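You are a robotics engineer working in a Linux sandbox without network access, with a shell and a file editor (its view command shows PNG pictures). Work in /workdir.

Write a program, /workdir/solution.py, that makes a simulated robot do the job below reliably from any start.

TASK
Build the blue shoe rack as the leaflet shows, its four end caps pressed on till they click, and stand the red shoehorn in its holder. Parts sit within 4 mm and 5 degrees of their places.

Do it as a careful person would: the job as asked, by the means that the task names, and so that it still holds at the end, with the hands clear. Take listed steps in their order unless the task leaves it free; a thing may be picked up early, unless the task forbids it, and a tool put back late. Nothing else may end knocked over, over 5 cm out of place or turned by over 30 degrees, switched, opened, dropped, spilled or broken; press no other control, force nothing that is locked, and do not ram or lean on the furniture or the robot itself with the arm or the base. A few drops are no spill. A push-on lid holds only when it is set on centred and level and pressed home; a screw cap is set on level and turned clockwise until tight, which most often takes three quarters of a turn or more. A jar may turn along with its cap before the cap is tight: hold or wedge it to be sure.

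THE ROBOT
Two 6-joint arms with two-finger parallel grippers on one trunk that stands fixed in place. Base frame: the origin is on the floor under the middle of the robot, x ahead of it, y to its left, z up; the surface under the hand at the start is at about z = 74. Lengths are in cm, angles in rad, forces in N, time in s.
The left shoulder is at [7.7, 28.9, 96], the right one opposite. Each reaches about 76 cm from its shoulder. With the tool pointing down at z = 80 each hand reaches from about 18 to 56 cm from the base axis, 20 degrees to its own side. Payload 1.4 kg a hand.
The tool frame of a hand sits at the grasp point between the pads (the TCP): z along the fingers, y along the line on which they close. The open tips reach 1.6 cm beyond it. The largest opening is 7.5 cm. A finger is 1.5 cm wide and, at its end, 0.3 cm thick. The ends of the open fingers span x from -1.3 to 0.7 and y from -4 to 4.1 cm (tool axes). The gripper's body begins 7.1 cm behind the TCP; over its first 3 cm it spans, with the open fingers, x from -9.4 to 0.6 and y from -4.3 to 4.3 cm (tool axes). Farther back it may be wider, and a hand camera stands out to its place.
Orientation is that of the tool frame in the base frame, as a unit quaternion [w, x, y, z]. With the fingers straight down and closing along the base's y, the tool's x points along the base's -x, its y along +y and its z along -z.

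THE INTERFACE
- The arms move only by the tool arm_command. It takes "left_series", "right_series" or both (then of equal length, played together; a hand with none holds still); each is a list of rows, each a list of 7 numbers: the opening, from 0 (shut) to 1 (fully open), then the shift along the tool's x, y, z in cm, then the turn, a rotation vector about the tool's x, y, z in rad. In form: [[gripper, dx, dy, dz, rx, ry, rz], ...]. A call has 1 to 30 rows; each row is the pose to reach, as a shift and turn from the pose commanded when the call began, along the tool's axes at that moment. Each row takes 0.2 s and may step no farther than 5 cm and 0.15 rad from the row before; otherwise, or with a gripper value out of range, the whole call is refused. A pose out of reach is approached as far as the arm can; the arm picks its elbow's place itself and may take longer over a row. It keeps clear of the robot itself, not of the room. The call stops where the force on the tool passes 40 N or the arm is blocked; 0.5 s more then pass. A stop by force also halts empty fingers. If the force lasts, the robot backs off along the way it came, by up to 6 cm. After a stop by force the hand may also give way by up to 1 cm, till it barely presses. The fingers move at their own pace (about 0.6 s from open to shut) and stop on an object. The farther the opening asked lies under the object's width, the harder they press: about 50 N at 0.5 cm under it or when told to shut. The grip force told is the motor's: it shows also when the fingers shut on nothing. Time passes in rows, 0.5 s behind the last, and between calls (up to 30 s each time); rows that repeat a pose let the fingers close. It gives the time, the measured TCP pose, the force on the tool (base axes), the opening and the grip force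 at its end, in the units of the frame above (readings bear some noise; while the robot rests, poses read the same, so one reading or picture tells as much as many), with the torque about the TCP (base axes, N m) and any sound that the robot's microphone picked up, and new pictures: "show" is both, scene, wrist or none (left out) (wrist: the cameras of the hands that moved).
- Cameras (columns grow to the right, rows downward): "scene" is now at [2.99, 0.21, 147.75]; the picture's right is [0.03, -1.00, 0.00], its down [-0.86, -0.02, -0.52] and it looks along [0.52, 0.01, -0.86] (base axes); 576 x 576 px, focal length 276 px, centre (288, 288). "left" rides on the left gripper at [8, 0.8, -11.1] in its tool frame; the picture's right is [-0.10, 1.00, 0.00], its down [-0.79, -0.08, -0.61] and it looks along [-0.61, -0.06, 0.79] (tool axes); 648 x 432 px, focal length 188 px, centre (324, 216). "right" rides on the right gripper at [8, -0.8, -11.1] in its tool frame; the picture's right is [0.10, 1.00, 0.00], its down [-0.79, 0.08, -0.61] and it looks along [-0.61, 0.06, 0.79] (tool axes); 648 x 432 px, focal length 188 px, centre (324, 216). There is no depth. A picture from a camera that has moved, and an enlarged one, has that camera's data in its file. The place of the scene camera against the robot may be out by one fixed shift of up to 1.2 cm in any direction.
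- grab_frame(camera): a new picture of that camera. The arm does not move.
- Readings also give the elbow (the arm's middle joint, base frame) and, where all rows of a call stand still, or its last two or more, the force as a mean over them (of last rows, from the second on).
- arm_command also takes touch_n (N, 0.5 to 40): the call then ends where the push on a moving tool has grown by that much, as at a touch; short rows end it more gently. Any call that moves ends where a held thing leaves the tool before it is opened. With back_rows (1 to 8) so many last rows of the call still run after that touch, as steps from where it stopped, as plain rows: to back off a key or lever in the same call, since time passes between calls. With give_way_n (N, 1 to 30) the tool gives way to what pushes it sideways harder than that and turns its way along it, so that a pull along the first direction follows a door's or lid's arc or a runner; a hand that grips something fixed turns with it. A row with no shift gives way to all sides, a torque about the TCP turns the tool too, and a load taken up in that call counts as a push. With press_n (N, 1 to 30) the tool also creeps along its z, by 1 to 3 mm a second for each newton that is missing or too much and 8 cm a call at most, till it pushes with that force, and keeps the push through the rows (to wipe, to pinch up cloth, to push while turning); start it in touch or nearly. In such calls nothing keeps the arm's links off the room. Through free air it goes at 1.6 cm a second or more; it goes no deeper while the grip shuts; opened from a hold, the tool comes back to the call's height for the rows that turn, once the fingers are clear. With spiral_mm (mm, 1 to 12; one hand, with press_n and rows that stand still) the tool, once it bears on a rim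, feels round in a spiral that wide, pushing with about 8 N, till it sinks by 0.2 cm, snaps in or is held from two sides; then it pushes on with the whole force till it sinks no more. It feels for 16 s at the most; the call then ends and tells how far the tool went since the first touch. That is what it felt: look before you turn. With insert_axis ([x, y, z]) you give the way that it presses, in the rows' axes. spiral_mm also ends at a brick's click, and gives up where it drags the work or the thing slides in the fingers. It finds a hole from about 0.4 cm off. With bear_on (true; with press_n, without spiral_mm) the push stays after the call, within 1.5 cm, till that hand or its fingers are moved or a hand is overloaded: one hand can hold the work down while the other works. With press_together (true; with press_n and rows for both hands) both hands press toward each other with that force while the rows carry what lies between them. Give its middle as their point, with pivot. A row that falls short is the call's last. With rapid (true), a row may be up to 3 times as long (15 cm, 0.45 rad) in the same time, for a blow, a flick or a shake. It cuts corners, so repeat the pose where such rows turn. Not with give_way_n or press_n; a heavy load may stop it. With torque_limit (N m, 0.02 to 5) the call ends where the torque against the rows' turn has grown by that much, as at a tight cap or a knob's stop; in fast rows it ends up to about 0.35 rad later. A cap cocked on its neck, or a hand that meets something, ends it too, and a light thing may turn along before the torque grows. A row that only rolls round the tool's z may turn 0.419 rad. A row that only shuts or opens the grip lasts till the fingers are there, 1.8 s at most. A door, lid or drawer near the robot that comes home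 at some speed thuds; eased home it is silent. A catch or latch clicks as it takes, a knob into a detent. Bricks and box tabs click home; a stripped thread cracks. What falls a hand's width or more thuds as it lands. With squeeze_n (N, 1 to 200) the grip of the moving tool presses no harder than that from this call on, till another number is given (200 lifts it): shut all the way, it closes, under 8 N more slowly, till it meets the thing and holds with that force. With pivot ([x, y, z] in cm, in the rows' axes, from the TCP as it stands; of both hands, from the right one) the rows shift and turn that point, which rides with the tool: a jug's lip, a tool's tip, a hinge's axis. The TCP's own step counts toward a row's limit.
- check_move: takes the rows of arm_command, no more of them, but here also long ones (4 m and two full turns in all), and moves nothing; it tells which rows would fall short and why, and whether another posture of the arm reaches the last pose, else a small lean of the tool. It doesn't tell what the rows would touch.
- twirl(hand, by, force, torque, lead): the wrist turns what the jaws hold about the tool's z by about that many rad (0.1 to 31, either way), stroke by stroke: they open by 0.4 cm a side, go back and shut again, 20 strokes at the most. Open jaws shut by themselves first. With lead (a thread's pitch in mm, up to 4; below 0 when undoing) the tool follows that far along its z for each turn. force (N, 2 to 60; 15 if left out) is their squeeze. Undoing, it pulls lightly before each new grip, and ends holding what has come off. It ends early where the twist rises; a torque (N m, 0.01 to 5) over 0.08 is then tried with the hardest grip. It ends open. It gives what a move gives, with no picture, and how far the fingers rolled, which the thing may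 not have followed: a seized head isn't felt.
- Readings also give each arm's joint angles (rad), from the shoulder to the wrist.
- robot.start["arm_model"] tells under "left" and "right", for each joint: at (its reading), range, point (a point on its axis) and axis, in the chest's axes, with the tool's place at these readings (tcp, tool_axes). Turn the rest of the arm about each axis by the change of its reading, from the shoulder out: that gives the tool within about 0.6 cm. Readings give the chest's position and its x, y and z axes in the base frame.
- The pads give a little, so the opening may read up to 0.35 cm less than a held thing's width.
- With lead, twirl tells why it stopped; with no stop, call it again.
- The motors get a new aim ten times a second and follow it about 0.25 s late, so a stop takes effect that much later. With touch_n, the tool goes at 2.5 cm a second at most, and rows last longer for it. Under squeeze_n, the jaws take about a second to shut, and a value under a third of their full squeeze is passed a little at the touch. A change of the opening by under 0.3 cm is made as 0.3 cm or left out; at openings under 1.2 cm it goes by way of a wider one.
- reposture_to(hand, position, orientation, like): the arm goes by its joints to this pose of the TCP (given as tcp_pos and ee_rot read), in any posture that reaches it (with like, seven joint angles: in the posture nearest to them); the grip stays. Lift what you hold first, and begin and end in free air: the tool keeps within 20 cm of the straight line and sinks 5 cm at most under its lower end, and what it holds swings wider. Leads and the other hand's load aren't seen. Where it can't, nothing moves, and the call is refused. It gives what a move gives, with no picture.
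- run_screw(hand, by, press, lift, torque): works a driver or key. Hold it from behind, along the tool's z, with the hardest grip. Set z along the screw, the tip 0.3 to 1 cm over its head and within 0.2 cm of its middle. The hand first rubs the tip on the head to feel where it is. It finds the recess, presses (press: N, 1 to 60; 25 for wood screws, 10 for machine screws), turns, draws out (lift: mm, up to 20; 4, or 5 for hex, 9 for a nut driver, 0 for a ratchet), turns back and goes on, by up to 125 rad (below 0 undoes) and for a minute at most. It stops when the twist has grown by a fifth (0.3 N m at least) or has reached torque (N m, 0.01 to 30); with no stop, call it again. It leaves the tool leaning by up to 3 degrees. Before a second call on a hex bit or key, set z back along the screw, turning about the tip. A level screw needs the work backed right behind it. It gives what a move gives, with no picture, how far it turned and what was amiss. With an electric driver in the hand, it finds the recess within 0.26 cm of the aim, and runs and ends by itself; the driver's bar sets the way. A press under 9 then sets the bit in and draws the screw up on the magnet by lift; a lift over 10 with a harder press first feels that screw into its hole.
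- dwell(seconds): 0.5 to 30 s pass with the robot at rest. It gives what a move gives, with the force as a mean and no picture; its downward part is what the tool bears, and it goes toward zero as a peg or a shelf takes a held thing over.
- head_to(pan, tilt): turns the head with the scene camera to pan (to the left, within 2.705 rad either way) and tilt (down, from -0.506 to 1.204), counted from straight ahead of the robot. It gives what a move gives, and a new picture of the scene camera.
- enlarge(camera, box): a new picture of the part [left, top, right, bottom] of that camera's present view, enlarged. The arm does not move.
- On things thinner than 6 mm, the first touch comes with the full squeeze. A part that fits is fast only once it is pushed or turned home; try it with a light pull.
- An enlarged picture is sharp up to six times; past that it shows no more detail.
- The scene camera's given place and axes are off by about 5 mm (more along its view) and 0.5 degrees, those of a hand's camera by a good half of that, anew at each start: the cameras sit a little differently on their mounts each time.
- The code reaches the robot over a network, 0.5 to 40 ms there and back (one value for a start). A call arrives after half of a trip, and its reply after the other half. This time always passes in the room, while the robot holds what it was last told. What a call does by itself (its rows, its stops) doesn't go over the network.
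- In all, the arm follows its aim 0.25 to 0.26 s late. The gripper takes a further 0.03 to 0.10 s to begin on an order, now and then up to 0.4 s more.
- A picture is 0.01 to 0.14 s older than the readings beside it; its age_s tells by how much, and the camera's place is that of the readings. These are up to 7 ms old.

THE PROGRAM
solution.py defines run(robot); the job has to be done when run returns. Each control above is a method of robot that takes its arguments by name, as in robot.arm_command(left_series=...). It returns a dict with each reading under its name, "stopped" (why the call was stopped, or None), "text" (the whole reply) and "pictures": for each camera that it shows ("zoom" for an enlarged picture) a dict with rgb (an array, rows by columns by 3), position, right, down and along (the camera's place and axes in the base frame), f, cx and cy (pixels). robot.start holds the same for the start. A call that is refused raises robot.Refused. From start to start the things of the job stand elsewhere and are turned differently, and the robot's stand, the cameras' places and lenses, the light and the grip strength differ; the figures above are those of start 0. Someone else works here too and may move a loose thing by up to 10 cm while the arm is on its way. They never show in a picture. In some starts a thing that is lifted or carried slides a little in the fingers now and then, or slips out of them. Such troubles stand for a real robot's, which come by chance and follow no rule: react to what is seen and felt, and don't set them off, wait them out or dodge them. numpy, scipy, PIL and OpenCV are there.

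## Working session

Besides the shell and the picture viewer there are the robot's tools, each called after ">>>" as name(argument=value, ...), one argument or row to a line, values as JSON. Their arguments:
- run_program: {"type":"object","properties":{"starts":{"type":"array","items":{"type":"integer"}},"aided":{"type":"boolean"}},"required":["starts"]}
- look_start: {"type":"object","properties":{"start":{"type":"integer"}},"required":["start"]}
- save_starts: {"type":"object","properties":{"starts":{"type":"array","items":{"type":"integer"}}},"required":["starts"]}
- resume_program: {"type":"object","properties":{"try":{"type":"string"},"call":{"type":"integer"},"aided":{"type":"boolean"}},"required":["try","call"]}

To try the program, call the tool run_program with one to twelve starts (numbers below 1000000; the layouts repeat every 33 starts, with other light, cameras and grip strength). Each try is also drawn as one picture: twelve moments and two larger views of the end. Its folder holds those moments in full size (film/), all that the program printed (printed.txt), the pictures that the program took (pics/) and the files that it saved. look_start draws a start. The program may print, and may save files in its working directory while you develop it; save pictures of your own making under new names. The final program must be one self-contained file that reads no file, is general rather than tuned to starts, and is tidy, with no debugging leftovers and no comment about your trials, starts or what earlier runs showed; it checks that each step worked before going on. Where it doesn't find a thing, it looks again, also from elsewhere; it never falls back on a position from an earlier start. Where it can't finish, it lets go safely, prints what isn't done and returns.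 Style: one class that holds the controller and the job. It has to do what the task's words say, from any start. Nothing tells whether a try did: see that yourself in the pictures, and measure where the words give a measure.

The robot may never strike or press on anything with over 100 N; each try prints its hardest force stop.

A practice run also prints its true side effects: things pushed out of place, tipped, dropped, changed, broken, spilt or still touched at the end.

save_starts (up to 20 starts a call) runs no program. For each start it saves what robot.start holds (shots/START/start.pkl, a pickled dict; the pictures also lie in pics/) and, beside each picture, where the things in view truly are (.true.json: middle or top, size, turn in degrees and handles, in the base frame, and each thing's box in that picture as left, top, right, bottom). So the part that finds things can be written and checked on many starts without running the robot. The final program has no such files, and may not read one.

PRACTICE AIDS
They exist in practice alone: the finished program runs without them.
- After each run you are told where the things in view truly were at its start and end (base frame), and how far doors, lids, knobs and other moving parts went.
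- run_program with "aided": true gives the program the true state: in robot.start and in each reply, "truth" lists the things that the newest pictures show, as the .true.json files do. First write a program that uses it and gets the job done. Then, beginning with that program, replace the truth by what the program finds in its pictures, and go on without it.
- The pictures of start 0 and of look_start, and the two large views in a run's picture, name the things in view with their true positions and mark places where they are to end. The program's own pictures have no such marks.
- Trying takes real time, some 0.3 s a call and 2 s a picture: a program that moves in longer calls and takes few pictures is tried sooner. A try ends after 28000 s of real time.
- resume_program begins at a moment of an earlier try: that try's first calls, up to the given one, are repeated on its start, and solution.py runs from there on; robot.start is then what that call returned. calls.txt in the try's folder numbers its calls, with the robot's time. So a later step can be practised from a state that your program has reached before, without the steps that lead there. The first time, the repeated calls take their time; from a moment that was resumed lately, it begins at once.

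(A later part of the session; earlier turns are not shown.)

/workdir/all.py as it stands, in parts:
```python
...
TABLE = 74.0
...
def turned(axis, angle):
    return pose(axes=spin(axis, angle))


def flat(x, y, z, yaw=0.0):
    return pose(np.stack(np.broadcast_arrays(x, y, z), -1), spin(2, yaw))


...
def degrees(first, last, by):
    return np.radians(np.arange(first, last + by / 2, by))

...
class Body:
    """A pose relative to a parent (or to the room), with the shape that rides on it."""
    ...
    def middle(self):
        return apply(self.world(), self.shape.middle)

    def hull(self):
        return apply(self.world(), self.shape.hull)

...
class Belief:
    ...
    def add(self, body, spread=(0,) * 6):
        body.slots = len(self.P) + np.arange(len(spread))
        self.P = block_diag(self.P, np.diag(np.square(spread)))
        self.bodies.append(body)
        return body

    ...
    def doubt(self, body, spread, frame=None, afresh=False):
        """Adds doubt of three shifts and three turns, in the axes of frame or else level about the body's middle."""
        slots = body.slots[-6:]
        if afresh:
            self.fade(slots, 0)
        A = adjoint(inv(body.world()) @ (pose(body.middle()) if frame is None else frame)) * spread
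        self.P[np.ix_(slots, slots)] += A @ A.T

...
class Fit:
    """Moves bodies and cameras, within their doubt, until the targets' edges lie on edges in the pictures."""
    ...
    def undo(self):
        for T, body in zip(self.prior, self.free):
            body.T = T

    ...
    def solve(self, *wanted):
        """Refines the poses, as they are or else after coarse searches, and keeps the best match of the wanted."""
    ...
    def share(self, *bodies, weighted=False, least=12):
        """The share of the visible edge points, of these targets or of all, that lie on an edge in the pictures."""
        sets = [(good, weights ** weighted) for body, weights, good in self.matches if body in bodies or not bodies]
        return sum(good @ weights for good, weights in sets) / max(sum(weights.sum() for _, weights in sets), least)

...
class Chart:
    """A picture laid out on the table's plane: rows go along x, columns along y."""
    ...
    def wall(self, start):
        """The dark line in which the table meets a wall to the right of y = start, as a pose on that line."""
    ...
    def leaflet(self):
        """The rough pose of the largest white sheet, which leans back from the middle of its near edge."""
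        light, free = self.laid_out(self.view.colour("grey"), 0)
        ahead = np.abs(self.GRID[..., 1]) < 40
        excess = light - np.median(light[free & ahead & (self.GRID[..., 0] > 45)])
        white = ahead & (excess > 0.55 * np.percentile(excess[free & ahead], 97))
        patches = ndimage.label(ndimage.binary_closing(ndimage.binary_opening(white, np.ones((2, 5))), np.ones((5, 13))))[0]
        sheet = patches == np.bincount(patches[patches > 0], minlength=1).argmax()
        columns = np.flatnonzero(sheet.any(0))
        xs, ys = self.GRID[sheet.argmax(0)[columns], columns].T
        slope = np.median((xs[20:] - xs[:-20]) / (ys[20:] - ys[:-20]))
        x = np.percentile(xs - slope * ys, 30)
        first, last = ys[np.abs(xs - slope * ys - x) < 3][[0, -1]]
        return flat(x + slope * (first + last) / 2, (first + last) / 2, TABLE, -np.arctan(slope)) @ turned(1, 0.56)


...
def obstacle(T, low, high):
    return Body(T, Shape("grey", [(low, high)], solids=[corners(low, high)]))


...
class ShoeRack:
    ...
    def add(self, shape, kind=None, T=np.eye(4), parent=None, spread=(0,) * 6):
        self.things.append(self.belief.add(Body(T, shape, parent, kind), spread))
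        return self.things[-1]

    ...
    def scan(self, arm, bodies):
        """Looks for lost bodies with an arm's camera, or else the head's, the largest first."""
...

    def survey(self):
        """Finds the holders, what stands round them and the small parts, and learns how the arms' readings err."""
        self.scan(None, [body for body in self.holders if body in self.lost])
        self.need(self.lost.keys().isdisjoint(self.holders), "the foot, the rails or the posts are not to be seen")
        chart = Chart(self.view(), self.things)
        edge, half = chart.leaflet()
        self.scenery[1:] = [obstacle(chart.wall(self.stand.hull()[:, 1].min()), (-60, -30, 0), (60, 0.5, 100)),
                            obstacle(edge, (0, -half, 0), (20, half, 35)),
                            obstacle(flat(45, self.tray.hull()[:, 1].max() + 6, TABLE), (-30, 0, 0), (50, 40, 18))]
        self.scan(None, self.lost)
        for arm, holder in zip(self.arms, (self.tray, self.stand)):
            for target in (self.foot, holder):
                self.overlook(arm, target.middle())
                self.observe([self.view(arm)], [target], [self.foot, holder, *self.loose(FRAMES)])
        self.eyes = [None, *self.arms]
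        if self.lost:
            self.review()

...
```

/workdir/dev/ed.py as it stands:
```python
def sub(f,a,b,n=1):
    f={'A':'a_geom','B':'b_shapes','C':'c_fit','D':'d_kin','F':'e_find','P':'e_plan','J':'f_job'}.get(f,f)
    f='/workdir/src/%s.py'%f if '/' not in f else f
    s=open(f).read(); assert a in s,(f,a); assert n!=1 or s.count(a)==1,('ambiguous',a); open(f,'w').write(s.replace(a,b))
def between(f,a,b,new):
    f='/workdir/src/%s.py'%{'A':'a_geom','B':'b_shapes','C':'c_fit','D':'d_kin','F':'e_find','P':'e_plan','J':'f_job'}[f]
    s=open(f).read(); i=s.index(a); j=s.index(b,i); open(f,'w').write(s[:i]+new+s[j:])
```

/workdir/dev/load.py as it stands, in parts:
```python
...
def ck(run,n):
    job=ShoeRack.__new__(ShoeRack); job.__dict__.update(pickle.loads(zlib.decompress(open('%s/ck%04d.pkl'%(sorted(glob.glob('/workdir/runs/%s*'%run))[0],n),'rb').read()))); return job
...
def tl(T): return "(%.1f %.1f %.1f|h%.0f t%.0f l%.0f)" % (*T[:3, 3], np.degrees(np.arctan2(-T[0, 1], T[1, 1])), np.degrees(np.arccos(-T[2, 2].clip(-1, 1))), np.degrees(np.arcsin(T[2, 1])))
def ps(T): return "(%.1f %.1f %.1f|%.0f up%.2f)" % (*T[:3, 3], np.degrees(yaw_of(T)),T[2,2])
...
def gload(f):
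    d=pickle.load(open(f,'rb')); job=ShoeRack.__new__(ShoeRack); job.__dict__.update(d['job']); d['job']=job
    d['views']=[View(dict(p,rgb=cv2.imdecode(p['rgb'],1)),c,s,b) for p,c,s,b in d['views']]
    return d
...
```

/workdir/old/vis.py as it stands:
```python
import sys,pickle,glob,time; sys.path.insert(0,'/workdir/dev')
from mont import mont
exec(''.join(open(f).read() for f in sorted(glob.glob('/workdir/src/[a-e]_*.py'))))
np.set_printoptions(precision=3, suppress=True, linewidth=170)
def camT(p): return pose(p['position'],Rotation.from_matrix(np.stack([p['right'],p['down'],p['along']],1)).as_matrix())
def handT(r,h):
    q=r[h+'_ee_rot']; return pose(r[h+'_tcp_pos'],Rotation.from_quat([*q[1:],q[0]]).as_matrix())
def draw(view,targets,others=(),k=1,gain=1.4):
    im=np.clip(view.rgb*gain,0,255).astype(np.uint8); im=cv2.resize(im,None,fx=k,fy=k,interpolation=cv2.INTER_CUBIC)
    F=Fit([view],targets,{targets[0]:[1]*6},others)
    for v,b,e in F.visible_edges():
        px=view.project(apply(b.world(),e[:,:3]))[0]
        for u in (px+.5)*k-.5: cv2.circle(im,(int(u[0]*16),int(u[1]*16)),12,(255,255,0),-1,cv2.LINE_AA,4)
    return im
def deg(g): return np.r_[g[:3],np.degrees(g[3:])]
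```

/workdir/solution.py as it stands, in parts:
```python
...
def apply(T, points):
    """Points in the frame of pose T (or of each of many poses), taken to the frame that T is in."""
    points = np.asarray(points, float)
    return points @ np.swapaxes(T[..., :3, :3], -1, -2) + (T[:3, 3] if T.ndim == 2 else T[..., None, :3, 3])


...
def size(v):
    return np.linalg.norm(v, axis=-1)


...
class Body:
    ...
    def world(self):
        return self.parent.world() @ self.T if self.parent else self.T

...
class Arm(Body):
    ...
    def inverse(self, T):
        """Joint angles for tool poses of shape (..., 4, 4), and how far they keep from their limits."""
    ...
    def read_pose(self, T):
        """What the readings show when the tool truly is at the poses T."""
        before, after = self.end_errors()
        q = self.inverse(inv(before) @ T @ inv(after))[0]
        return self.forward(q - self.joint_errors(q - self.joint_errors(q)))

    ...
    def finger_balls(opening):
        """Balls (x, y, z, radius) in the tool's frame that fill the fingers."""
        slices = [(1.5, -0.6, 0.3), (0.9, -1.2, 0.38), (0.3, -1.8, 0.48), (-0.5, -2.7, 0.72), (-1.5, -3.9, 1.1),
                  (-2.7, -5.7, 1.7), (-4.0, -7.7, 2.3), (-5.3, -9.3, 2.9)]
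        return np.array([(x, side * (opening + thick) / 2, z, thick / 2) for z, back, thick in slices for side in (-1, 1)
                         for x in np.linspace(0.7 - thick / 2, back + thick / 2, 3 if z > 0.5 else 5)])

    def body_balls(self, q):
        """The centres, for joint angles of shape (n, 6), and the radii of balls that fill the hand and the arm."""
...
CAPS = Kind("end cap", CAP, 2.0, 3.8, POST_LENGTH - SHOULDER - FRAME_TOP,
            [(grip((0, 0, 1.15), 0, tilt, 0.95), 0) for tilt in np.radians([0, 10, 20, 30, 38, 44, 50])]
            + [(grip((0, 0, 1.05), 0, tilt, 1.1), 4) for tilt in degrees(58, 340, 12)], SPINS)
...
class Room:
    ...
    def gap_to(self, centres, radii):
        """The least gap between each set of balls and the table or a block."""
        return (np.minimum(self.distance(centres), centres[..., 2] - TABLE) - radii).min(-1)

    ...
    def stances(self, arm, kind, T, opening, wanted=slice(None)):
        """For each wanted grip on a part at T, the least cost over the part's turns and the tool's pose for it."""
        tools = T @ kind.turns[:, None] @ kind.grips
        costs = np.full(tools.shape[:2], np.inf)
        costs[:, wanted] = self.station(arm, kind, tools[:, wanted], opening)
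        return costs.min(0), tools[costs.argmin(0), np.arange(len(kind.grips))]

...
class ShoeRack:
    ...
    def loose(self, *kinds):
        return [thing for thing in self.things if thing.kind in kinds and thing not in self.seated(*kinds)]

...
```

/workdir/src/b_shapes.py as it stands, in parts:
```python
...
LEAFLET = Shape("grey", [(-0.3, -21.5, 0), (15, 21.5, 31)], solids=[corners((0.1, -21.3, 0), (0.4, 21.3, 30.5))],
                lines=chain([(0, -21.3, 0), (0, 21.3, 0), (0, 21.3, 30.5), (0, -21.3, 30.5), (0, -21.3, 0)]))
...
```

```bash
cd /workdir && cat src/d_kin.py; cat dev/q7.py dev/q10.py; cat dev/build.sh; cat dev/load.py dev/ed.py
```

```text
# ---------------------------------------------------------------- the arms

class Arm(Body):
    """One arm: its kinematics, the errors of its readings as learnt so far, and the true pose T of its tool.

    The joints are base turn, shoulder, elbow, wrist pitch, wrist swing and roll. The errors are a shift and turn
    of the base, joint offsets, the joints' sag under weight, a shift and turn of the tool, and a passing rest.
    """
    UPPER, FORE, WRIST, TIP = 26.4, np.array([-6.0, 0, 24.5]), 7.2, np.array([4.4, 0, 16.8])
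    BASE, JOINTS, SAG, TOOL, REST = (slice(k, k + 6) for k in range(0, 30, 6))
    SPREAD = np.array([[0.3, 0.3, 0.3, 0.008, 0.008, 0.008], [0.035] * 6, [0, 0.003, 0.003, 0.008, 0.008, 0.004],
                       [0.25, 0.25, 0.25, 0.015, 0.015, 0.015], [0.1, 0.1, 0.1, 0.003, 0.003, 0.003]]).ravel()
    PLAY = np.array([0.008, 0.012, 0.016, 0.028, 0.025, 0.025])
    PARK = np.array([0.0, -0.6, 1.8, 1.2, 1.45, -0.5])
    STRIDE, WIDEST = np.array([45.0, 45, 40, 26, 22, 12]), 7.5

    def __init__(self, side, model):
        super().__init__(np.eye(4), HAND)
        self.side, self.sign = side, 1 if side == "right" else -1
        self.base = np.array([6.0, -30.0 * self.sign, 96.0])
        self.low, self.high = np.delete(np.array(model["range"]), 2, 0).T
        self.errors = np.zeros(30)
        self.errors[self.SAG] = 0, 0, 0, 0.014, 0.014, 0
        self.fingers = [Body(np.eye(4), shape, self) for shape in FINGERS]
        self.camera = Body(np.eye(4), parent=self)
        self.read, self.width, self.opening, self.force, self.held = np.eye(4), 0.0, self.WIDEST, np.zeros(3), None
        self.aim = np.eye(4)

    def links(self, q):
        """Tool poses, and the points and axes of the joints, for joint angles of shape (..., 6)."""
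        q, s = np.asarray(q, float), self.sign
        A = spin(2, s * q[..., 0])
        shoulder = self.base + 2 * A[..., 0]
        elbow = shoulder + self.UPPER * (A @ spin(1, q[..., 1]))[..., 2]
        wrist = elbow + A @ spin(1, q[..., 1] + q[..., 2]) @ self.FORE
        W = A @ spin(1, q[..., 1:4].sum(-1))
        swing = wrist + self.WRIST * W[..., 2]
        R = W @ spin(0, s * (q[..., 4] - np.pi / 2)) @ spin(2, s * q[..., 5])
        points = np.stack([self.base + 0 * shoulder, shoulder, elbow, wrist, swing, swing], -2)
        axes = np.stack([s * A[..., 2], A[..., 1], A[..., 1], A[..., 1], s * W[..., 0], s * R[..., 2]], -2)
        return pose(swing + R @ self.TIP, R), points, axes

    def forward(self, q):
        return self.links(q)[0]

    def inverse(self, T):
        """Joint angles for tool poses of shape (..., 4, 4), and how far they keep from their limits."""
        R, s = T[..., :3, :3], self.sign
        swing = T[..., :3, 3] - R @ self.TIP - self.base
        heading = np.arctan2(swing[..., 1], swing[..., 0])
        local = spin(2, -heading) @ R
        lean = -np.arcsin(np.clip(local[..., 1, 2], -1, 1))
        pitch = np.arctan2(local[..., 0, 2], local[..., 2, 2]) % (2 * np.pi)
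        rest = spin(0, -lean) @ spin(1, -pitch) @ local
        out = np.hypot(swing[..., 0], swing[..., 1]) - 2 - self.WRIST * np.sin(pitch)
        up = swing[..., 2] - self.WRIST * np.cos(pitch)
        fore = np.linalg.norm(self.FORE)
        cosine = (out ** 2 + up ** 2 - self.UPPER ** 2 - fore ** 2) / (2 * self.UPPER * fore)
        bend = np.arccos(np.clip(cosine, -1, 1))
        shoulder = np.arctan2(out, up) - np.arctan2(fore * np.sin(bend), self.UPPER + fore * np.cos(bend))
        elbow = bend - np.arctan2(self.FORE[0], self.FORE[2])
        q = np.stack([s * heading, shoulder, elbow, pitch - shoulder - elbow, np.pi / 2 + s * lean,
                      s * np.arctan2(rest[..., 1, 0], rest[..., 0, 0])], -1)
        room = np.minimum(q - self.low, self.high - q).min(-1)
        return q, np.minimum(room, np.where(cosine < 1, bend - 0.25, 0.75 - cosine))

    def weight_torques(self, q):
        T, points, axes = self.links(q)
        hand = T[..., :3, 3] + T[..., :3, :3] @ [-4.4, 0, -10]
        shoulder, elbow, wrist, swing = np.moveaxis(points[..., 1:5, :], -2, 0)
        masses = [(1.5, (shoulder + elbow) / 2, 2), (1.0, (elbow + wrist) / 2, 3), (0.45, wrist, 4), (0.4, swing, 5),
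                  (0.7, hand, 6)]
        return sum((axes * np.cross(place[..., None, :] - points, -0.098 * mass * UP)).sum(-1) * (np.arange(6) < joints)
                   for mass, place, joints in masses)

    def joint_errors(self, q):
        return self.errors[self.JOINTS] + self.errors[self.SAG] * self.weight_torques(q)

    def end_errors(self):
        return (pose(self.base) @ step(self.errors[self.BASE]) @ pose(-self.base),
                step(self.errors[self.TOOL]) @ step(self.errors[self.REST]))

    def true_pose(self, read):
        q, (before, after) = self.inverse(read)[0], self.end_errors()
        return before @ self.forward(q + self.joint_errors(q)) @ inv(self.forward(q)) @ read @ after

    def read_pose(self, T):
        """What the readings show when the tool truly is at the poses T."""
        before, after = self.end_errors()
        q = self.inverse(inv(before) @ T @ inv(after))[0]
        return self.forward(q - self.joint_errors(q - self.joint_errors(q)))

    def basis(self):
        q = self.inverse(self.read)[0]
        T, points, axes = self.links(q)
        joints = np.hstack([np.cross(axes, T[:3, 3] - points) @ T[:3, :3], axes @ T[:3, :3]]).T
        return np.hstack([adjoint(inv(T) @ pose(self.base)), joints, joints * self.weight_torques(q), np.eye(6), np.eye(6)])

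    def nudge(self, by):
        wanted = self.T @ step(self.basis() @ by)
        self.errors += by
        self.errors[self.REST] += gap(self.true_pose(self.read), wanted)
        self.T = self.true_pose(self.read)

    def take_readings(self, reply, belief):
        w, *xyz = reply[self.side + "_ee_rot"]
        read = pose(reply[self.side + "_tcp_pos"], Rotation.from_quat([*xyz, w]).as_matrix())
        moved = gap(self.read, read)
        way = size(moved[:3]) / 40 + size(moved[3:]) / 1.5
        if way > 0.002:
            kept, slots = np.exp(-way), self.slots[self.REST]
            self.errors[self.REST] *= kept
            belief.fade(slots, kept)
            belief.P[slots, slots] += (1 - kept ** 2) * self.SPREAD[self.REST] ** 2 + (0.15 * self.SPREAD[self.REST]) ** 2
        self.read, self.T = read, self.true_pose(read)
        self.width, self.force = reply[self.side + "_gripper_width"], np.array(reply[self.side + "_contact_force"])
        for side, finger in zip((-1, 1), self.fingers):
            finger.T = pose((0, side * self.width / 2, 0))

    def allow_for_trailing(self, share):
        """Moves aim, the readings that the present command is expected to give, toward the actual readings."""
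        self.aim = self.aim @ step(share * gap(self.aim, self.read))

    def joints(self):
        return self.inverse(self.T)[0]

    @staticmethod
    def finger_balls(opening):
        """Balls (x, y, z, radius) in the tool's frame that fill the fingers."""
        slices = [(1.5, -0.6, 0.3), (0.9, -1.2, 0.38), (0.3, -1.8, 0.48), (-0.5, -2.7, 0.72), (-1.5, -3.9, 1.1),
                  (-2.7, -5.7, 1.7), (-4.0, -7.7, 2.3), (-5.3, -9.3, 2.9)]
        return np.array([(x, side * (opening + thick) / 2, z, thick / 2) for z, back, thick in slices for side in (-1, 1)
                         for x in np.linspace(0.7 - thick / 2, back + thick / 2, 3 if z > 0.5 else 5)])

    def body_balls(self, q):
        """The centres, for joint angles of shape (n, 6), and the radii of balls that fill the hand and the arm."""
        T, points, axes = self.links(q)
        hand = np.array([(x, y, -7.3, 1.9) for x in (-0.7, -4.3, -7.9) for y in (-3, 0, 3)]
                        + [(-4.4, 0, -11, 3.1), (-4.4, 0, -14.5, 3.1), (8.3, -0.8 * self.sign, -11.4, 1.5)]
                        + [(x, 0, -11.6, 1.1) for x in (0, 2, 4, 6)])
        shoulder, elbow, wrist, swing = np.moveaxis(points[:, 1:5], 1, 0)
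        links = [swing, swing - 4.2 * self.sign * axes[:, 4], wrist] + [wrist + k / 5 * (elbow - wrist) for k in range(1, 6)]
        links += [elbow + k / 4 * (shoulder - elbow) for k in (1, 2)]
        return np.concatenate([apply(T, hand[:, :3]), np.stack(links, 1)], 1), np.r_[hand[:, 3], 4.2, 3.8, [5.0] * 8]

    def balls(self, q):
        """Balls (x, y, z, radius) in the room that fill the arm at the joint angles q."""
        (centres, radii), fingers = self.body_balls(q[None]), self.finger_balls(self.width)
        return np.vstack([np.c_[centres[0], radii], np.c_[apply(self.forward(q), fingers[:, :3]), fingers[:, 3]]])

    def hand_balls(self):
        """Balls in the tool's frame that fill the fingers and what they hold."""
        if not self.held:
            return np.vstack([self.finger_balls(self.width), self.finger_balls(self.opening)])
        load = self.held.shape.balls
        return np.vstack([self.finger_balls(self.width), np.c_[apply(self.held.T, load[:, :3]), load[:, 3]]])
from load import *
def last(run): return int(sorted(glob.glob('/workdir/runs/%s/ck*'%run))[-1][-8:-4])
for run in ('023_start3','023_start46'):
    job=ck(run,last(run)); 
    for cap in job.loose(CAPS):
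        print(run,ps(cap.world()))
        for without in ([],job.seated(POSTS,FRAMES,CAPS)):
          for arm in job.arms:
            room=job.room(arm,[cap,*without]); c,tools=room.stances(arm,CAPS,cap.world(),CAPS.opening)
            print('  ',arm.side,len(without),c[:10], 'd',size(cap.middle()[:2]-arm.base[:2]))
            if size(cap.middle()[:2]-arm.base[:2])<72:
              for k in (6,7,8):
                T=cap.world()@CAPS.turns@CAPS.grips[k]; m=arm.inverse(T)[1]; T=T[m.argmax()][None]; f=arm.finger_balls(3.8)
                print('      ',k,tl(T[0]),m.max().round(2),arm.inverse(arm.read_pose(T))[1],room.gap_to(apply(T,f[:,:3]),f[:,3]),room.gap_to(*arm.body_balls(arm.inverse(T)[0])))
from load import *
ims=[]
for f in sorted(glob.glob('/workdir/runs/02[23]*/g004.pkl')):
    d=gload(f); job=d['job']; v=d['views'][0]
    b=Body(Chart(v,job.things).leaflet(),LEAFLET); T0=b.T; job.belief.add(b); job.belief.doubt(b,(1.5,2.5,0,0,0.04,0.06),b.T@turned(1,-.56))
    fit=Fit(job.belief,[v],[b]).solve(b); print(f[14:26],ps(T0),ps(b.T),'lean %.1f'%np.degrees(np.arccos(b.T[2,2])),'%.2f'%fit.share(b))
    ims.append(draw(v,[b],2,1.1)[280:560,340:760])
mont(ims,4)
#!/bin/bash
cd /workdir; cat src/[a-f]_*.py > solution.py
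if [ "$1" = dev ]; then cat dev/debug.py >> solution.py; shift; for l in "$@"; do echo "$l" >> solution.py; done; fi
python3 -m py_compile solution.py && wc -l solution.py && python3 dev/lint.py
from vis import *
import types
_m=types.ModuleType('<run_path>'); _m.__dict__.update(globals()); _m._shared=lambda n: globals()[n]; sys.modules['<run_path>']=_m
def load(run,n):
    d=pickle.load(open('%s/o%03d.pkl'%(sorted(glob.glob('/workdir/runs/%s*'%run))[0],n),'rb'))
    d['views']=[View(dict(p,rgb=cv2.imdecode(p['rgb'],1)),c,s,b) for p,c,s,b in d['views']]
    return d
import zlib
def ck(run,n):
    job=ShoeRack.__new__(ShoeRack); job.__dict__.update(pickle.loads(zlib.decompress(open('%s/ck%04d.pkl'%(sorted(glob.glob('/workdir/runs/%s*'%run))[0],n),'rb').read()))); return job
def old(run,n):
    job=ck(run,n)
    if not hasattr(job,'lost'):
        job.lost,job.trail,job.holders,job.eyes={},[],(job.foot,job.tray,job.stand),[None,*job.arms]
        job.lenses={None:job.lenses['scene'],job.left:job.lenses['left'],job.right:job.lenses['right']}
    return job
def tl(T): return "(%.1f %.1f %.1f|h%.0f t%.0f l%.0f)" % (*T[:3, 3], np.degrees(np.arctan2(-T[0, 1], T[1, 1])), np.degrees(np.arccos(-T[2, 2].clip(-1, 1))), np.degrees(np.arcsin(T[2, 1])))
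def ps(T): return "(%.1f %.1f %.1f|%.0f up%.2f)" % (*T[:3, 3], np.degrees(yaw_of(T)),T[2,2])
def pl(a): return "none" if not a.arm else "%.1f %s %s -> %s"%(a.cost,a.arm.side,tl(a.part.world()@a.grip),ps(a.goal))
def gload(f):
    d=pickle.load(open(f,'rb')); job=ShoeRack.__new__(ShoeRack); job.__dict__.update(d['job']); d['job']=job
    d['views']=[View(dict(p,rgb=cv2.imdecode(p['rgb'],1)),c,s,b) for p,c,s,b in d['views']]
    return d
def searches(run,name):
    for d in sorted(glob.glob('/workdir/runs/%s'%run)):
        last=None
        for l in open(d+'/log.txt'):
            if 'search g' in l: last=l.split()[-1]
            elif ' find '+name in l: yield '%s/%s.pkl'%(d,last)
def sub(f,a,b,n=1):
    f={'A':'a_geom','B':'b_shapes','C':'c_fit','D':'d_kin','F':'e_find','P':'e_plan','J':'f_job'}.get(f,f)
    f='/workdir/src/%s.py'%f if '/' not in f else f
    s=open(f).read(); assert a in s,(f,a); assert n!=1 or s.count(a)==1,('ambiguous',a); open(f,'w').write(s.replace(a,b))
def between(f,a,b,new):
    f='/workdir/src/%s.py'%{'A':'a_geom','B':'b_shapes','C':'c_fit','D':'d_kin','F':'e_find','P':'e_plan','J':'f_job'}[f]
    s=open(f).read(); i=s.index(a); j=s.index(b,i); open(f,'w').write(s[:i]+new+s[j:])
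```

```bash
cd /workdir/dev && grep -n scenery ../src/*.py debug.py | cut -c1-160; cat > e1.py <<'E'
from ed import *
between('J','''        chart = Chart(self.view(), self.things)
''','''        self.scan(None, self.lost)
        for arm, holder''','''        self.scenery[1:] = self.surroundings()
''')
sub('J','''    def survey(self):''','''    def surroundings(self):
        """The wall on the right, the leaflet, and the space of the things to the left of the rails."""
        view = self.view()
        chart = Chart(view, self.things)
        edge = chart.leaflet()
        sheet = self.belief.add(Body(edge @ turned(1, 0.56), LEAFLET))
        self.belief.doubt(sheet, (1.5, 2.5, 0, 0, 0.04, 0.06), edge)
        fit = Fit(self.belief, [view], [sheet]).solve(sheet)
        leaflet = Body(sheet.T, LEAFLET)
        fit.undo()
        return [obstacle(chart.wall(self.stand.hull()[:, 1].min()), (-60, -30, 0), (60, 0.5, 100)),
                leaflet if fit.share() > LEAFLET.match else sheet,
                obstacle(flat(45, self.tray.hull()[:, 1].max() + 6, TABLE), (-30, 0, 0), (50, 40, 18))]

    def survey(self):''')
sub('F','''        """The rough pose of the largest white sheet, which leans back from the middle of its near edge."""''','''        """The near edge of the largest white sheet, as a pose in its middle."""''')
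sub('F',''' -np.arctan(slope)) @ turned(1, 0.56)''',''' -np.arctan(slope))''')
E
python3 e1.py; cd ..; dev/build.sh dev; cat dev/debug.py; cat dev/vis.py | head -30
```

```text
../src/f_job.py:50:        self.scenery = [obstacle(np.eye(4), (-20, -48, 0), (16.5, 48, 90))]
../src/f_job.py:178:        return Room(bodies + self.scenery + list(imagined), balls[balls[:, 3] > 1], least)
../src/f_job.py:240:        chart = Chart(view, [thing for thing in self.things if thing not in family] + self.scenery)
../src/f_job.py:241:        for place in chart.places(shape, 4, Room(self.scenery)):
../src/f_job.py:305:        self.scenery[1:] = [obstacle(chart.wall(self.stand.hull()[:, 1].min()), (-60, -30, 0), (60, 0.5, 100)),
../src/f_job.py:377:        room = Room([body for body in self.things if body is not part] + self.scenery + list(imagined))
../src/f_job.py:708:        fixed = Room([body for body in self.things if body not in [self.foot, *small]] + self.scenery)
2105 solution.py
unused: [] long lines: [1304]


# ================================================================ development only
import pickle, sys, time, types, os, traceback, functools
np.set_printoptions(precision=2, suppress=True, linewidth=200)
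_log = open("log.txt", "w", buffering=1)
_state = dict(n=0, truth=[], calls=0, depth=0)
_NAMES = {id(v): k for k, v in list(globals().items()) if isinstance(v, Shape)}
def _name(b): return _NAMES.get(id(b.shape), "fing" if b.shape else "cam")
def L(*a): print("%4.0f" % _state.get("t", 0), " " * _state["depth"] + " ".join(map(str, a)), file=_log)
def _pose(T): return "(%.1f %.1f %.1f|%.0f)" % (*T[:3, 3], np.degrees(yaw_of(T)))
def _tool(T): return "(%.1f %.1f %.1f|h%.0f t%.0f l%.0f)" % (*T[:3, 3], np.degrees(np.arctan2(-T[0, 1], T[1, 1])), np.degrees(np.arccos(-T[2, 2].clip(-1, 1))), np.degrees(np.arcsin(T[2, 1])))
def _fmt(a):
    if isinstance(a, Plan): return "Plan(%.1f %s %s@%s ->%s)" % (a.cost, a.arm and a.arm.side, _name(a.part), a.arm and _tool(a.part.world() @ a.grip), a.arm and _pose(a.goal))
    if isinstance(a, Arm): return a.side
    if isinstance(a, Kind): return a.name
    if isinstance(a, Seat): return a.kind.name + _pose(a.T)
    if isinstance(a, Body): return _name(a) + _pose(a.world())
    if isinstance(a, np.ndarray) and a.shape == (4, 4): return _pose(a)
    if isinstance(a, tuple): return " ".join(map(_fmt, a))
    if isinstance(a, (bool, np.bool_, str, type(None))): return str(a)
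    if isinstance(a, float): return "%.2f" % a
    return ""
def _trace(name, result=False):
    f = getattr(ShoeRack, name, None)
    if f is None: return
    def g(self, *a, **k):
        if not result: L(name, _fmt(a), "c%d" % _state["calls"])
        _state["depth"] += 1
        try: r = f(self, *a, **k)
        except Setback as e: L("!! Setback", e); raise
        finally: _state["depth"] -= 1
        if result: L(name, _fmt(a), "=>", _fmt(r))
        return r
    setattr(ShoeRack, name, g)
for _n in "survey review place_foot fit_part pick shift set_down put_away insert let_go overlook make_way give_up press_from_above lose scan inspect".split(): _trace(_n)
for _n in "find stopover press handiness next_move".split(): _trace(_n, True)
def _wrap(cls, name):
    def deco(g):
        f = getattr(cls, name); setattr(cls, name, lambda self, *a, **k: g(f, self, *a, **k))
    return deco
@_wrap(ShoeRack, "command")
def _(f, self, arm, reads, **o):
    r = False
    try: r = f(self, arm, reads, **o)
    finally:
      if not r or o or _state.get("verbose") or "heard" in self.reply["text"] or "out of reach" in self.reply["text"]:
        L("cmd", len(reads), o, "at", arm.read[:3, 3], "lag", reads[-1][:3, 3] - arm.read[:3, 3], "F", arm.force, "w", arm.width, self.reply["stopped"], "|", " / ".join(l for l in self.reply["text"].split("\n") if not l.startswith(("left_", "right_", "t:", "chest", "head", "right joints", "left joints")))[:300])
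    return r
DROPS = {}
@_wrap(ShoeRack, "pick")
def _(f, self, plan):
    k = plan.part.kind.name; n = _state[k] = _state.get(k, 0) + 1; d = DROPS.get((k, n))
    _state["drop"] = d and [np.random.default_rng(int(abs(self.tray.T[0, 3]) * 1000) + n).uniform(*d), None]
    return f(self, plan)
@_wrap(ShoeRack, "command")
def _(f, self, arm, reads):
    d = _state.get("drop")
    if d and arm.held and arm.opening == 0:
        if d[1] is None: d[1] = arm.aim[:3, 3].copy()
        far = [k for k, r in enumerate(reads) if size(r[:3, 3] - d[1]) > d[0]]
        if far:
            _state["drop"] = None; f(self, arm, reads[:far[0] + 1]); L("FORCED DROP %.1f" % d[0], _fmt(arm.held))
            arm.opening = arm.width + 1.5; f(self, arm, [arm.aim] * 4); arm.opening = 0; f(self, arm, [arm.aim] * 6)
    return f(self, arm, reads)
@_wrap(ShoeRack, "lower")
def _(f, self, arm, over, *a):
    F = arm.force; p = arm.held; e = (apply(p.world(), p.kind.joints) - apply(over(p.kind.depth), p.kind.joints)).ravel(); r = f(self, arm, over, *a)
    L("LOWER", p.kind.name, "from", e, "got %.2f of %.1f" % (r, p.kind.depth), "trail", arm.read[:3, 3] - arm.aim[:3, 3], "F", F, "->", arm.force); return r
@_wrap(ShoeRack, "press")
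def _(f, self, *a):
    _state["verbose"] = True; r = f(self, *a); _state["verbose"] = False; return r
_miss = ShoeRack.miss
def _logged_miss(part, T, *a):
    r = _miss(part, T, *a)
    if r < 5: L("miss %.2f" % r, (apply(part.world(), part.kind.joints) - apply(T, part.kind.joints)).ravel())
    return r
ShoeRack.miss = staticmethod(_logged_miss)
@_wrap(ShoeRack, "settle")
def _(f, self, arm, T, within, points=((0, 0, 0),)):
    c = _state["calls"]; r = f(self, arm, T, within, points); L("settle x%d" % (_state["calls"] - c), (apply(arm.T, points) - apply(T, points)).ravel()); return r
@_wrap(ShoeRack, "set_fingers")
def _(f, self, arm, o):
    r = f(self, arm, o); L("fingers", o, "->", arm.width, "F", arm.force); return r
@_wrap(Room, "path")
def _(f, self, arm, a, b, hand, berth):
    r = f(self, arm, a, b, hand, berth); L("path", arm.side, berth, None if r is None else len(r), "to", _tool(arm.forward(b)), "gaps", self.clearance(arm, np.array([a, b]), hand)); return r
_KEY = dict(FOOT="foot", FRAME="frame", RAIL="rail", POST="post", CAP="cap", HORN="horn")
def _truth(b):
    c = [np.array(t["centre"]) for t in _state["truth"] if _KEY.get(_name(b), "?") in t["name"]]
    return min(c, key=lambda c: size(c - b.middle())) if c else None
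@_wrap(ShoeRack, "observe")
def _(f, self, views, targets, landmarks=()):
    _state["n"] += 1; n = _state["n"]
    bodies = list(dict.fromkeys([*targets, *landmarks]))
    if not views: L("obs none", _fmt(targets[0])); return f(self, views, targets, landmarks)
    def rel(): return [inv(views[0].camera.world()) @ b.world() for b in targets]
    before, fits = rel(), []
    blob = pickle.dumps(dict(belief=self.belief, targets=targets, landmarks=landmarks, things=self.things, arms=self.arms, truth=_state["truth"], views=[(v.raw, v.camera, v.solids, v.balls) for v in views])) if KEEP_FITS else None
    r = f(self, views, targets, landmarks)
    fit = _state["fit"]
    moves = ["%.2f" % size(apply(A, b.shape.middle) - apply(B, b.shape.middle)) for A, B, b in zip(before, rel(), targets)]
    shares = " ".join("%s %.2f/%d" % (_name(b), fit.share(b), sum(len(g) for o, _, g in fit.matches if o is b)) for b in bodies[:3])
    extra = ""
    for b in bodies[:2]:
        t, t0 = _truth(b), self.foot and _truth(self.foot)
        if t is not None and b is not self.foot: extra += " | %s err %s" % (_name(b), b.middle() - t - (0 if t0 is None else (self.foot.middle() - t0) * [1, 1, 0]))
    L("obs#%d" % n, "OK" if r else "FAIL", shares, "moved", *moves, extra)
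    ims = []
    for v in views:
        im = np.clip(v.rgb * 1.3, 0, 255).astype(np.uint8); F = Fit.__new__(Fit); F.views, F.targets = [v], bodies
        for _, b, e in F.visible_edges():
            for u in v.project(apply(b.world(), e[:, :3]))[0]: cv2.circle(im, (int(u[0] * 16), int(u[1] * 16)), 9, (255, 255, 0), -1, cv2.LINE_AA, 4)
        ims.append(cv2.resize(im, None, fx=432 / im.shape[0], fy=432 / im.shape[0], interpolation=cv2.INTER_AREA))
    cv2.imwrite("o%03d.jpg" % n, np.hstack(ims)[..., ::-1], [cv2.IMWRITE_JPEG_QUALITY, 85])
    if blob and (KEEP_FITS == "all" or not r): open("o%03d.pkl" % n, "wb").write(blob)
    return r
@_wrap(ShoeRack, "inspect")
def _(f, self):
    r = f(self); fit = _state["fit"]; L("INSPECT", len(fit.views), " ".join("%s %.2f" % (_name(b)[:2], fit.share(b)) for b in fit.targets)); return r
@_wrap(ShoeRack, "weigh")
def _(f, self, body, guess):
    r = f(self, body, guess); _state.setdefault("w", []).append("%.0f/%.0f" % (100 * r.share, r.evidence)); return r
@_wrap(ShoeRack, "guesses")
def _(f, self, body, view, eyes):
    _state["g"] = _state.get("g", 0) + 1; n = _state["g"]; seen = [view]
    try:
        for gs in f(self, body, view, eyes):
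            seen += [v for v in gs[0].views if v not in seen]
            try: yield gs
            finally: L("guesses", _name(body), _pose(gs[0].T), len(gs[0].views), *_state.pop("w", []))
    finally:
        L("search g%03d" % n); open("g%03d.pkl" % n, "wb").write(pickle.dumps(dict(job=_plain(self), body=body, truth=_state["truth"], views=[(v.raw, v.camera, v.solids, v.balls) for v in seen])))
@_wrap(Fit, "solve")
def _(f, self, *a): _state["fit"] = self; return f(self, *a)
@_wrap(View, "__init__")
def _(f, self, picture, *a):
    f(self, picture, *a); self.raw = dict(picture, rgb=cv2.imencode(".jpg", np.asarray(picture["rgb"]), [cv2.IMWRITE_JPEG_QUALITY, 96, cv2.IMWRITE_JPEG_SAMPLING_FACTOR, cv2.IMWRITE_JPEG_SAMPLING_FACTOR_444])[1])
class _Robot:
    def __init__(s, robot): s._r, s.start, s.Refused = robot, robot.start, robot.Refused
    def __getattr__(s, name):
        def call(**k):
            _state["calls"] += 1
            r = getattr(s._r, name)(**k); _state["t"] = r.get("t", _state.get("t", 0))
            if name != "arm_command" and "heard" in r["text"]: L("HEARD in", name, r["text"][-200:])
            if r.get("truth"):
                _state["truth"] = r["truth"] + (_state["truth"] if _state.get("still") else []); _state["still"] = True
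            if name == "arm_command": _state["still"] = False
            return r
        return call
def _shared(name): return globals()[name]
for _k, _v in list(globals().items()):
    if isinstance(_v, (Shape, Kind)): _v._global = _k
def _reduce(self, protocol): return (_shared, (self._global,)) if hasattr(self, "_global") else object.__reduce_ex__(self, protocol)
Shape.__reduce_ex__ = Kind.__reduce_ex__ = _reduce
import copy, zlib, base64
def _plain(job):
    d = {k: v for k, v in job.__dict__.items() if k not in ("robot", "reply")}
    d["lenses"] = {k: copy.copy(v) for k, v in job.lenses.items()}
    for v in d["lenses"].values(): v.rgb = v.balanced = v.raw = None; v.maps = {}
    return d
def _checkpoint(job, tag):
    open("ck%04d.pkl" % _state["calls"], "wb").write(zlib.compress(pickle.dumps(_plain(job)))); L("checkpoint", _state["calls"], tag)
for _n in ("advance", "insert", "place_foot", "review", "let_go"):
    _wrap(ShoeRack, _n)(lambda f, self, *a, _n=_n, **k: (_checkpoint(self, _n), f(self, *a, **k))[1])
def _go_on(job):
    try: job.assemble()
    except Setback as e: job.give_up(e)
RESUME, BODY = None, None
def _resumed(robot):
    job = ShoeRack.__new__(ShoeRack); job.__dict__.update(pickle.loads(zlib.decompress(base64.b64decode(RESUME[1]))))
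    job.robot, job.reply, _state["calls"] = robot, robot.start, RESUME[0]
    (BODY or _go_on)(job)
_run = run
def run(robot):
    sys.modules[__name__] = types.ModuleType(__name__); sys.modules[__name__].__dict__.update(globals())
    try: (_resumed if RESUME else (lambda r: BODY(ShoeRack(r))) if BODY else _run)(_Robot(robot))
    except Exception: L(traceback.format_exc()); print(traceback.format_exc()[-600:])
    L("end calls", _state["calls"])
KEEP_FITS = "fail"

import sys,pickle,glob,time,json; sys.path.insert(0,'/workdir/dev')
from mont import mont
exec(compile(''.join(open(f).read() for f in sorted(glob.glob('/workdir/src/[a-z]_*.py'))),'all.py','exec'))
open('/workdir/all.py','w').write(''.join(open(f).read() for f in sorted(glob.glob('/workdir/src/[a-z]_*.py'))))
np.set_printoptions(precision=3, suppress=True, linewidth=170)
def camT(p): return pose(p['position'],Rotation.from_matrix(np.stack([p['right'],p['down'],p['along']],1)).as_matrix())
def handT(r,h):
    q=r[h+'_ee_rot']; return pose(r[h+'_tcp_pos'],Rotation.from_quat([*q[1:],q[0]]).as_matrix())
def draw(view,targets,k=1,gain=1.4):
    im=np.clip(view.rgb*gain,0,255).astype(np.uint8); im=cv2.resize(im,None,fx=k,fy=k,interpolation=cv2.INTER_CUBIC)
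    F=Fit.__new__(Fit); F.views,F.targets=[view],targets
    for v,b,e in F.visible_edges():
        px=view.project(apply(b.world(),e[:,:3]))[0]
        for u in (px+.5)*k-.5: cv2.circle(im,(int(u[0]*16),int(u[1]*16)),10,(255,255,0),-1,cv2.LINE_AA,4)
    return im
def deg(g): return np.r_[g[:3],np.degrees(g[3:])]
```

```bash
cd /workdir && sed -n 1304p solution.py | wc -c; sed -n 1304p solution.py; cat dev/lint.py; cd dev; cat > q7.py <<'E'
from load import *
def last(run): return int(sorted(glob.glob('/workdir/runs/%s/ck*'%run))[-1][-8:-4])
for run in ('023_start3',):
    job=ck(run,last(run)); job.scenery[2]=Body(flat(69.3,-3.8,TABLE,np.radians(1))@turned(1,np.radians(31.4)),LEAFLET)
    print([ps(b.world()) for b in job.holders], ps(job.scenery[1].T))
    for cap in job.loose(CAPS):
        print(run,ps(cap.world()))
        for without in ([],):
          for arm in job.arms:
            room=job.room(arm,[cap,*without]); c,tools=room.stances(arm,CAPS,cap.world(),CAPS.opening)
            print('  ',arm.side,len(without),c[:10], 'd',size(cap.middle()[:2]-arm.base[:2]))
            if size(cap.middle()[:2]-arm.base[:2])<72:
              for k in (5,6,7,8):
                T=cap.world()@CAPS.turns@CAPS.grips[k]; m=arm.inverse(T)[1]
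                for T in T[m>0]:
                  T=T[None]; f=arm.finger_balls(3.8)
                  print('      ',k,tl(T[0]),arm.inverse(T)[1],arm.inverse(arm.read_pose(T))[1],room.gap_to(apply(T,f[:,:3]),f[:,3]),room.gap_to(*arm.body_balls(arm.inverse(T)[0])))
E
python3 q7.py
```

```text
137
        matched = all(fit.share(body) > (body.kind if body.kind and body.parent in self.arms else body.shape).match for body in targets)
import ast,sys,builtins,re,symtable
src=open('/workdir/solution.py').read().split('# ================================================================ development only')[0]
t=ast.parse(src); defined=set(); used={}
for n in ast.walk(t):
    if isinstance(n,ast.Attribute):
        if isinstance(n.ctx,ast.Store): defined.add(n.attr)
        else: used.setdefault(n.attr,[]).append(n)
    if isinstance(n,ast.ClassDef):
        for m in n.body:
            if isinstance(m,ast.FunctionDef): defined.add(m.name)
            if isinstance(m,ast.Assign): defined|={x.id for g in m.targets for x in ast.walk(g) if isinstance(x,ast.Name)}
for c in [n for n in t.body if isinstance(n,ast.ClassDef)]:
    cs=[c]+[b for b in t.body if isinstance(b,ast.ClassDef) and b.name in [getattr(x,'id','') for x in c.bases]]
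    own={m.name for k in cs for m in k.body if isinstance(m,ast.FunctionDef)}|{x.id for k in cs for m in k.body if isinstance(m,ast.Assign) for g in m.targets for x in ast.walk(g) if isinstance(x,ast.Name)}
    own|={n.attr for k in cs for n in ast.walk(k) if isinstance(n,ast.Attribute) and isinstance(n.ctx,ast.Store) and getattr(n.value,'id','')=='self'}
    sig={m.name:m for k in cs[::-1] for m in k.body if isinstance(m,ast.FunctionDef)}
    for n in ast.walk(c):
        if isinstance(n,ast.Attribute) and getattr(n.value,'id','')=='self' and n.attr not in own: print('UNDEFINED',c.name,n.attr,n.lineno)
        if isinstance(n,ast.Call) and isinstance(n.func,ast.Attribute) and getattr(n.func.value,'id','')=='self' and n.func.attr in sig and not any(isinstance(a,ast.Starred) for a in n.args):
            a=sig[n.func.attr].args; k=len(a.args)-(not sig[n.func.attr].decorator_list); g=len(n.args)+len(n.keywords)
            if g<k-len(a.defaults) or (g>k and not a.vararg): print('ARGS',n.func.attr,n.lineno)
import numpy as np
known=set(dir(np.ndarray)+dir(list)+dir(dict)+dir(str)+dir(set))|{'cost','arm','part','grip','goal','_replace'}
for a,ns in used.items():
    for n in ns:
        if getattr(n.value,'id','') in 'arm kind part seat plan view body fit room chart thing lens shape other'.split() and a not in defined|known: print('UNKNOWN attr',a,n.lineno)
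st=symtable.symtable(src,'s','exec'); G={s.get_name() for s in st.get_symbols() if s.is_assigned() or s.is_imported() or s.is_namespace()}
def walk(s):
    for y in s.get_symbols():
        if y.is_global() and y.is_referenced() and y.get_name() not in G and not hasattr(builtins,y.get_name()): print('UNDEFINED name',y.get_name(),'in',s.get_name())
    for c in s.get_children(): walk(c)
walk(st)
print('unused:',[d for d in sorted(defined|G) if len(re.findall(r'\b%s\b'%d,src))==1 and d!='run'],'long lines:',[i+1 for i,l in enumerate(src.split('\n')) if len(l)>132])
['(37.7 -2.2 74.0|-58 up1.00)', '(49.8 32.1 74.0|179 up1.00)', '(53.7 -30.4 74.0|-11 up1.00)'] (45.0 -56.8 74.0|1 up1.00)
023_start3 (74.5 -28.9 74.0|180 up1.00)
   left 0 [inf inf inf inf inf inf inf inf inf inf] d 90.37395740108877
   right 0 [  inf   inf   inf   inf   inf   inf   inf   inf 4.345   inf] d 68.51314197661137
       6 (73.8 -28.8 75.8|h-15 t50 l0) [0.095] [0.247] [-1.041] [0.612]
       6 (73.8 -28.9 75.8|h-0 t50 l0) [0.212] [0.33] [-0.453] [-1.5]
       6 (73.8 -29.1 75.8|h15 t50 l0) [0.123] [0.253] [-0.115] [-1.5]
       7 (73.5 -28.7 76.3|h-15 t51 l0) [0.215] [0.337] [-0.61] [1.301]
       7 (73.5 -28.9 76.3|h-0 t51 l0) [0.313] [0.413] [-0.095] [-1.396]
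       7 (73.5 -29.2 76.3|h15 t51 l0) [0.237] [0.342] [0.293] [-1.396]
       8 (73.6 -28.4 76.3|h-30 t54 l0) [0.057] [0.221] [-1.15] [0.647]
       8 (73.4 -28.7 76.3|h-15 t55 l0) [0.371] [0.466] [-0.646] [0.647]
       8 (73.4 -28.9 76.3|h-0 t55 l0) [0.452] [0.533] [0.124] [-1.5]
       8 (73.4 -29.2 76.3|h15 t55 l0) [0.389] [0.471] [0.503] [-1.5]
       8 (73.6 -29.5 76.3|h30 t55 l0) [0.121] [0.236] [0.815] [0.647]
```

```bash
cd /workdir/dev && cat > e2.py <<'E'
from ed import *
sub('J','''        matched = all(fit.share(body) > (body.kind if body.kind and body.parent in self.arms else body.shape).match for body in targets)
''','''        held = [arm.held for arm in self.arms]
        matched = all(fit.share(body) > (body.kind if body in held else body.shape).match for body in targets)
''')
E
python3 e2.py; cat > q7.py <<'E'
from load import *
def last(run): return int(sorted(glob.glob('/workdir/runs/%s/ck*'%run))[-1][-8:-4])
for run in ('023_start46',):
    d=gload('/workdir/runs/%s/g004.pkl'%run); j0=d['job']; j0.view=lambda: d['views'][0]; S=j0.surroundings()
    job=ck(run,last(run)); job.scenery[2]=S[1]
    print([ps(b.world()) for b in job.holders], ps(job.scenery[1].T), ps(S[1].T))
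    for cap in job.loose(CAPS):
        print(run,ps(cap.world()))
        for without in ([],):
          for arm in job.arms:
            room=job.room(arm,[cap,*without]); c,tools=room.stances(arm,CAPS,cap.world(),CAPS.opening)
            print('  ',arm.side,len(without),c[:10], 'd',size(cap.middle()[:2]-arm.base[:2]))
            if size(cap.middle()[:2]-arm.base[:2])<72:
              for k in (5,6,7,8):
                T=cap.world()@turned(2,degrees(0,355,5))@CAPS.grips[k]; m=arm.inverse(T)[1]
                for T in T[m>-0.1]:
                  T=T[None]; f=arm.finger_balls(3.8)
                  print('      ',k,tl(T[0]),arm.inverse(T)[1],arm.inverse(arm.read_pose(T))[1],room.gap_to(apply(T,f[:,:3]),f[:,3]),room.gap_to(*arm.body_balls(arm.inverse(T)[0])))
E
python3 q7.py
```

```text
['(38.4 -3.6 74.0|-59 up1.00)', '(49.7 32.1 74.0|179 up1.00)', '(47.2 -31.9 74.0|-4 up1.00)'] (45.0 -53.6 74.0|-2 up1.00) (76.3 4.3 74.0|-7 up0.85)
023_start46 (69.2 0.6 74.0|-180 up1.00)
   left 0 [inf inf inf inf inf inf inf inf inf inf] d 69.7299419684975
       6 (68.5 0.9 75.8|h-25 t50 l-0) [-0.093] [-0.23] [0.225] [-3.368]
       7 (68.4 1.2 76.3|h-40 t51 l-0) [-0.056] [-0.23] [0.828] [-2.11]
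       7 (68.3 1.2 76.3|h-35 t51 l-0) [0.045] [-0.23] [0.828] [-1.826]
       7 (68.3 1.1 76.3|h-30 t51 l-0) [0.091] [-0.109] [0.828] [-1.689]
       7 (68.3 1.0 76.3|h-25 t51 l-0) [0.106] [-0.07] [0.828] [-1.652]
       7 (68.2 0.9 76.3|h-20 t51 l-0) [0.092] [-0.084] [0.828] [-1.751]
       7 (68.2 0.8 76.3|h-15 t51 l-0) [0.045] [-0.173] [0.828] [-2.075]
       7 (68.2 0.7 76.3|h-10 t51 l-0) [-0.054] [-0.23] [0.828] [-2.789]
       8 (68.5 1.4 76.3|h-50 t54 l-0) [-0.047] [-0.231] [0.815] [-1.377]
       8 (68.4 1.3 76.3|h-45 t54 l-0) [0.116] [-0.096] [0.815] [-1.209]
       8 (68.4 1.3 76.3|h-40 t54 l-0) [0.205] [0.056] [0.815] [-1.114]
       8 (68.3 1.2 76.3|h-35 t54 l-0) [0.259] [0.132] [0.815] [-1.048]
       8 (68.3 1.1 76.3|h-30 t54 l-0) [0.289] [0.174] [0.815] [-0.996]
       8 (68.2 1.0 76.3|h-25 t54 l-0) [0.298] [0.191] [0.815] [-1.056]
       8 (68.2 0.9 76.3|h-20 t54 l-0) [0.289] [0.184] [0.815] [-1.139]
       8 (68.1 0.8 76.3|h-15 t54 l-0) [0.259] [0.153] [0.815] [-1.215]
       8 (68.1 0.7 76.3|h-10 t54 l-0) [0.205] [0.093] [0.815] [-1.565]
       8 (68.1 0.7 76.3|h-5 t54 l-0) [0.117] [-0.017] [0.815] [-2.144]
       8 (68.1 0.6 76.3|h0 t54 l-0) [-0.045] [-0.231] [0.815] [-3.083]
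   right 0 [inf inf inf inf inf inf inf inf inf inf] d 70.20699409531807
       7 (68.2 0.2 76.3|h20 t51 l-0) [-0.053] [0.207] [0.828] [-2.152]
       7 (68.3 0.1 76.3|h25 t51 l-0) [-0.022] [0.224] [0.828] [-3.024]
       7 (68.3 0.0 76.3|h30 t51 l0) [-0.037] [0.22] [0.828] [-3.791]
       8 (68.1 0.5 76.3|h5 t54 l-0) [-0.033] [0.203] [0.815] [0.6]
       8 (68.1 0.4 76.3|h10 t54 l-0) [0.1] [0.285] [0.815] [-0.31]
       8 (68.1 0.3 76.3|h15 t54 l-0) [0.171] [0.338] [0.815] [-1.238]
       8 (68.2 0.2 76.3|h20 t54 l-0) [0.211] [0.369] [0.815] [-2.169]
       8 (68.2 0.1 76.3|h25 t54 l-0) [0.225] [0.383] [0.815] [-3.115]
       8 (68.3 0.0 76.3|h30 t54 l0) [0.218] [0.38] [0.815] [-4.072]
       8 (68.3 -0.1 76.3|h35 t54 l0) [0.187] [0.359] [0.815] [-5.]
       8 (68.4 -0.2 76.3|h40 t54 l0) [0.127] [0.318] [0.815] [-5.]
       8 (68.4 -0.2 76.3|h45 t54 l0) [0.021] [0.255] [0.815] [-4.809]
```

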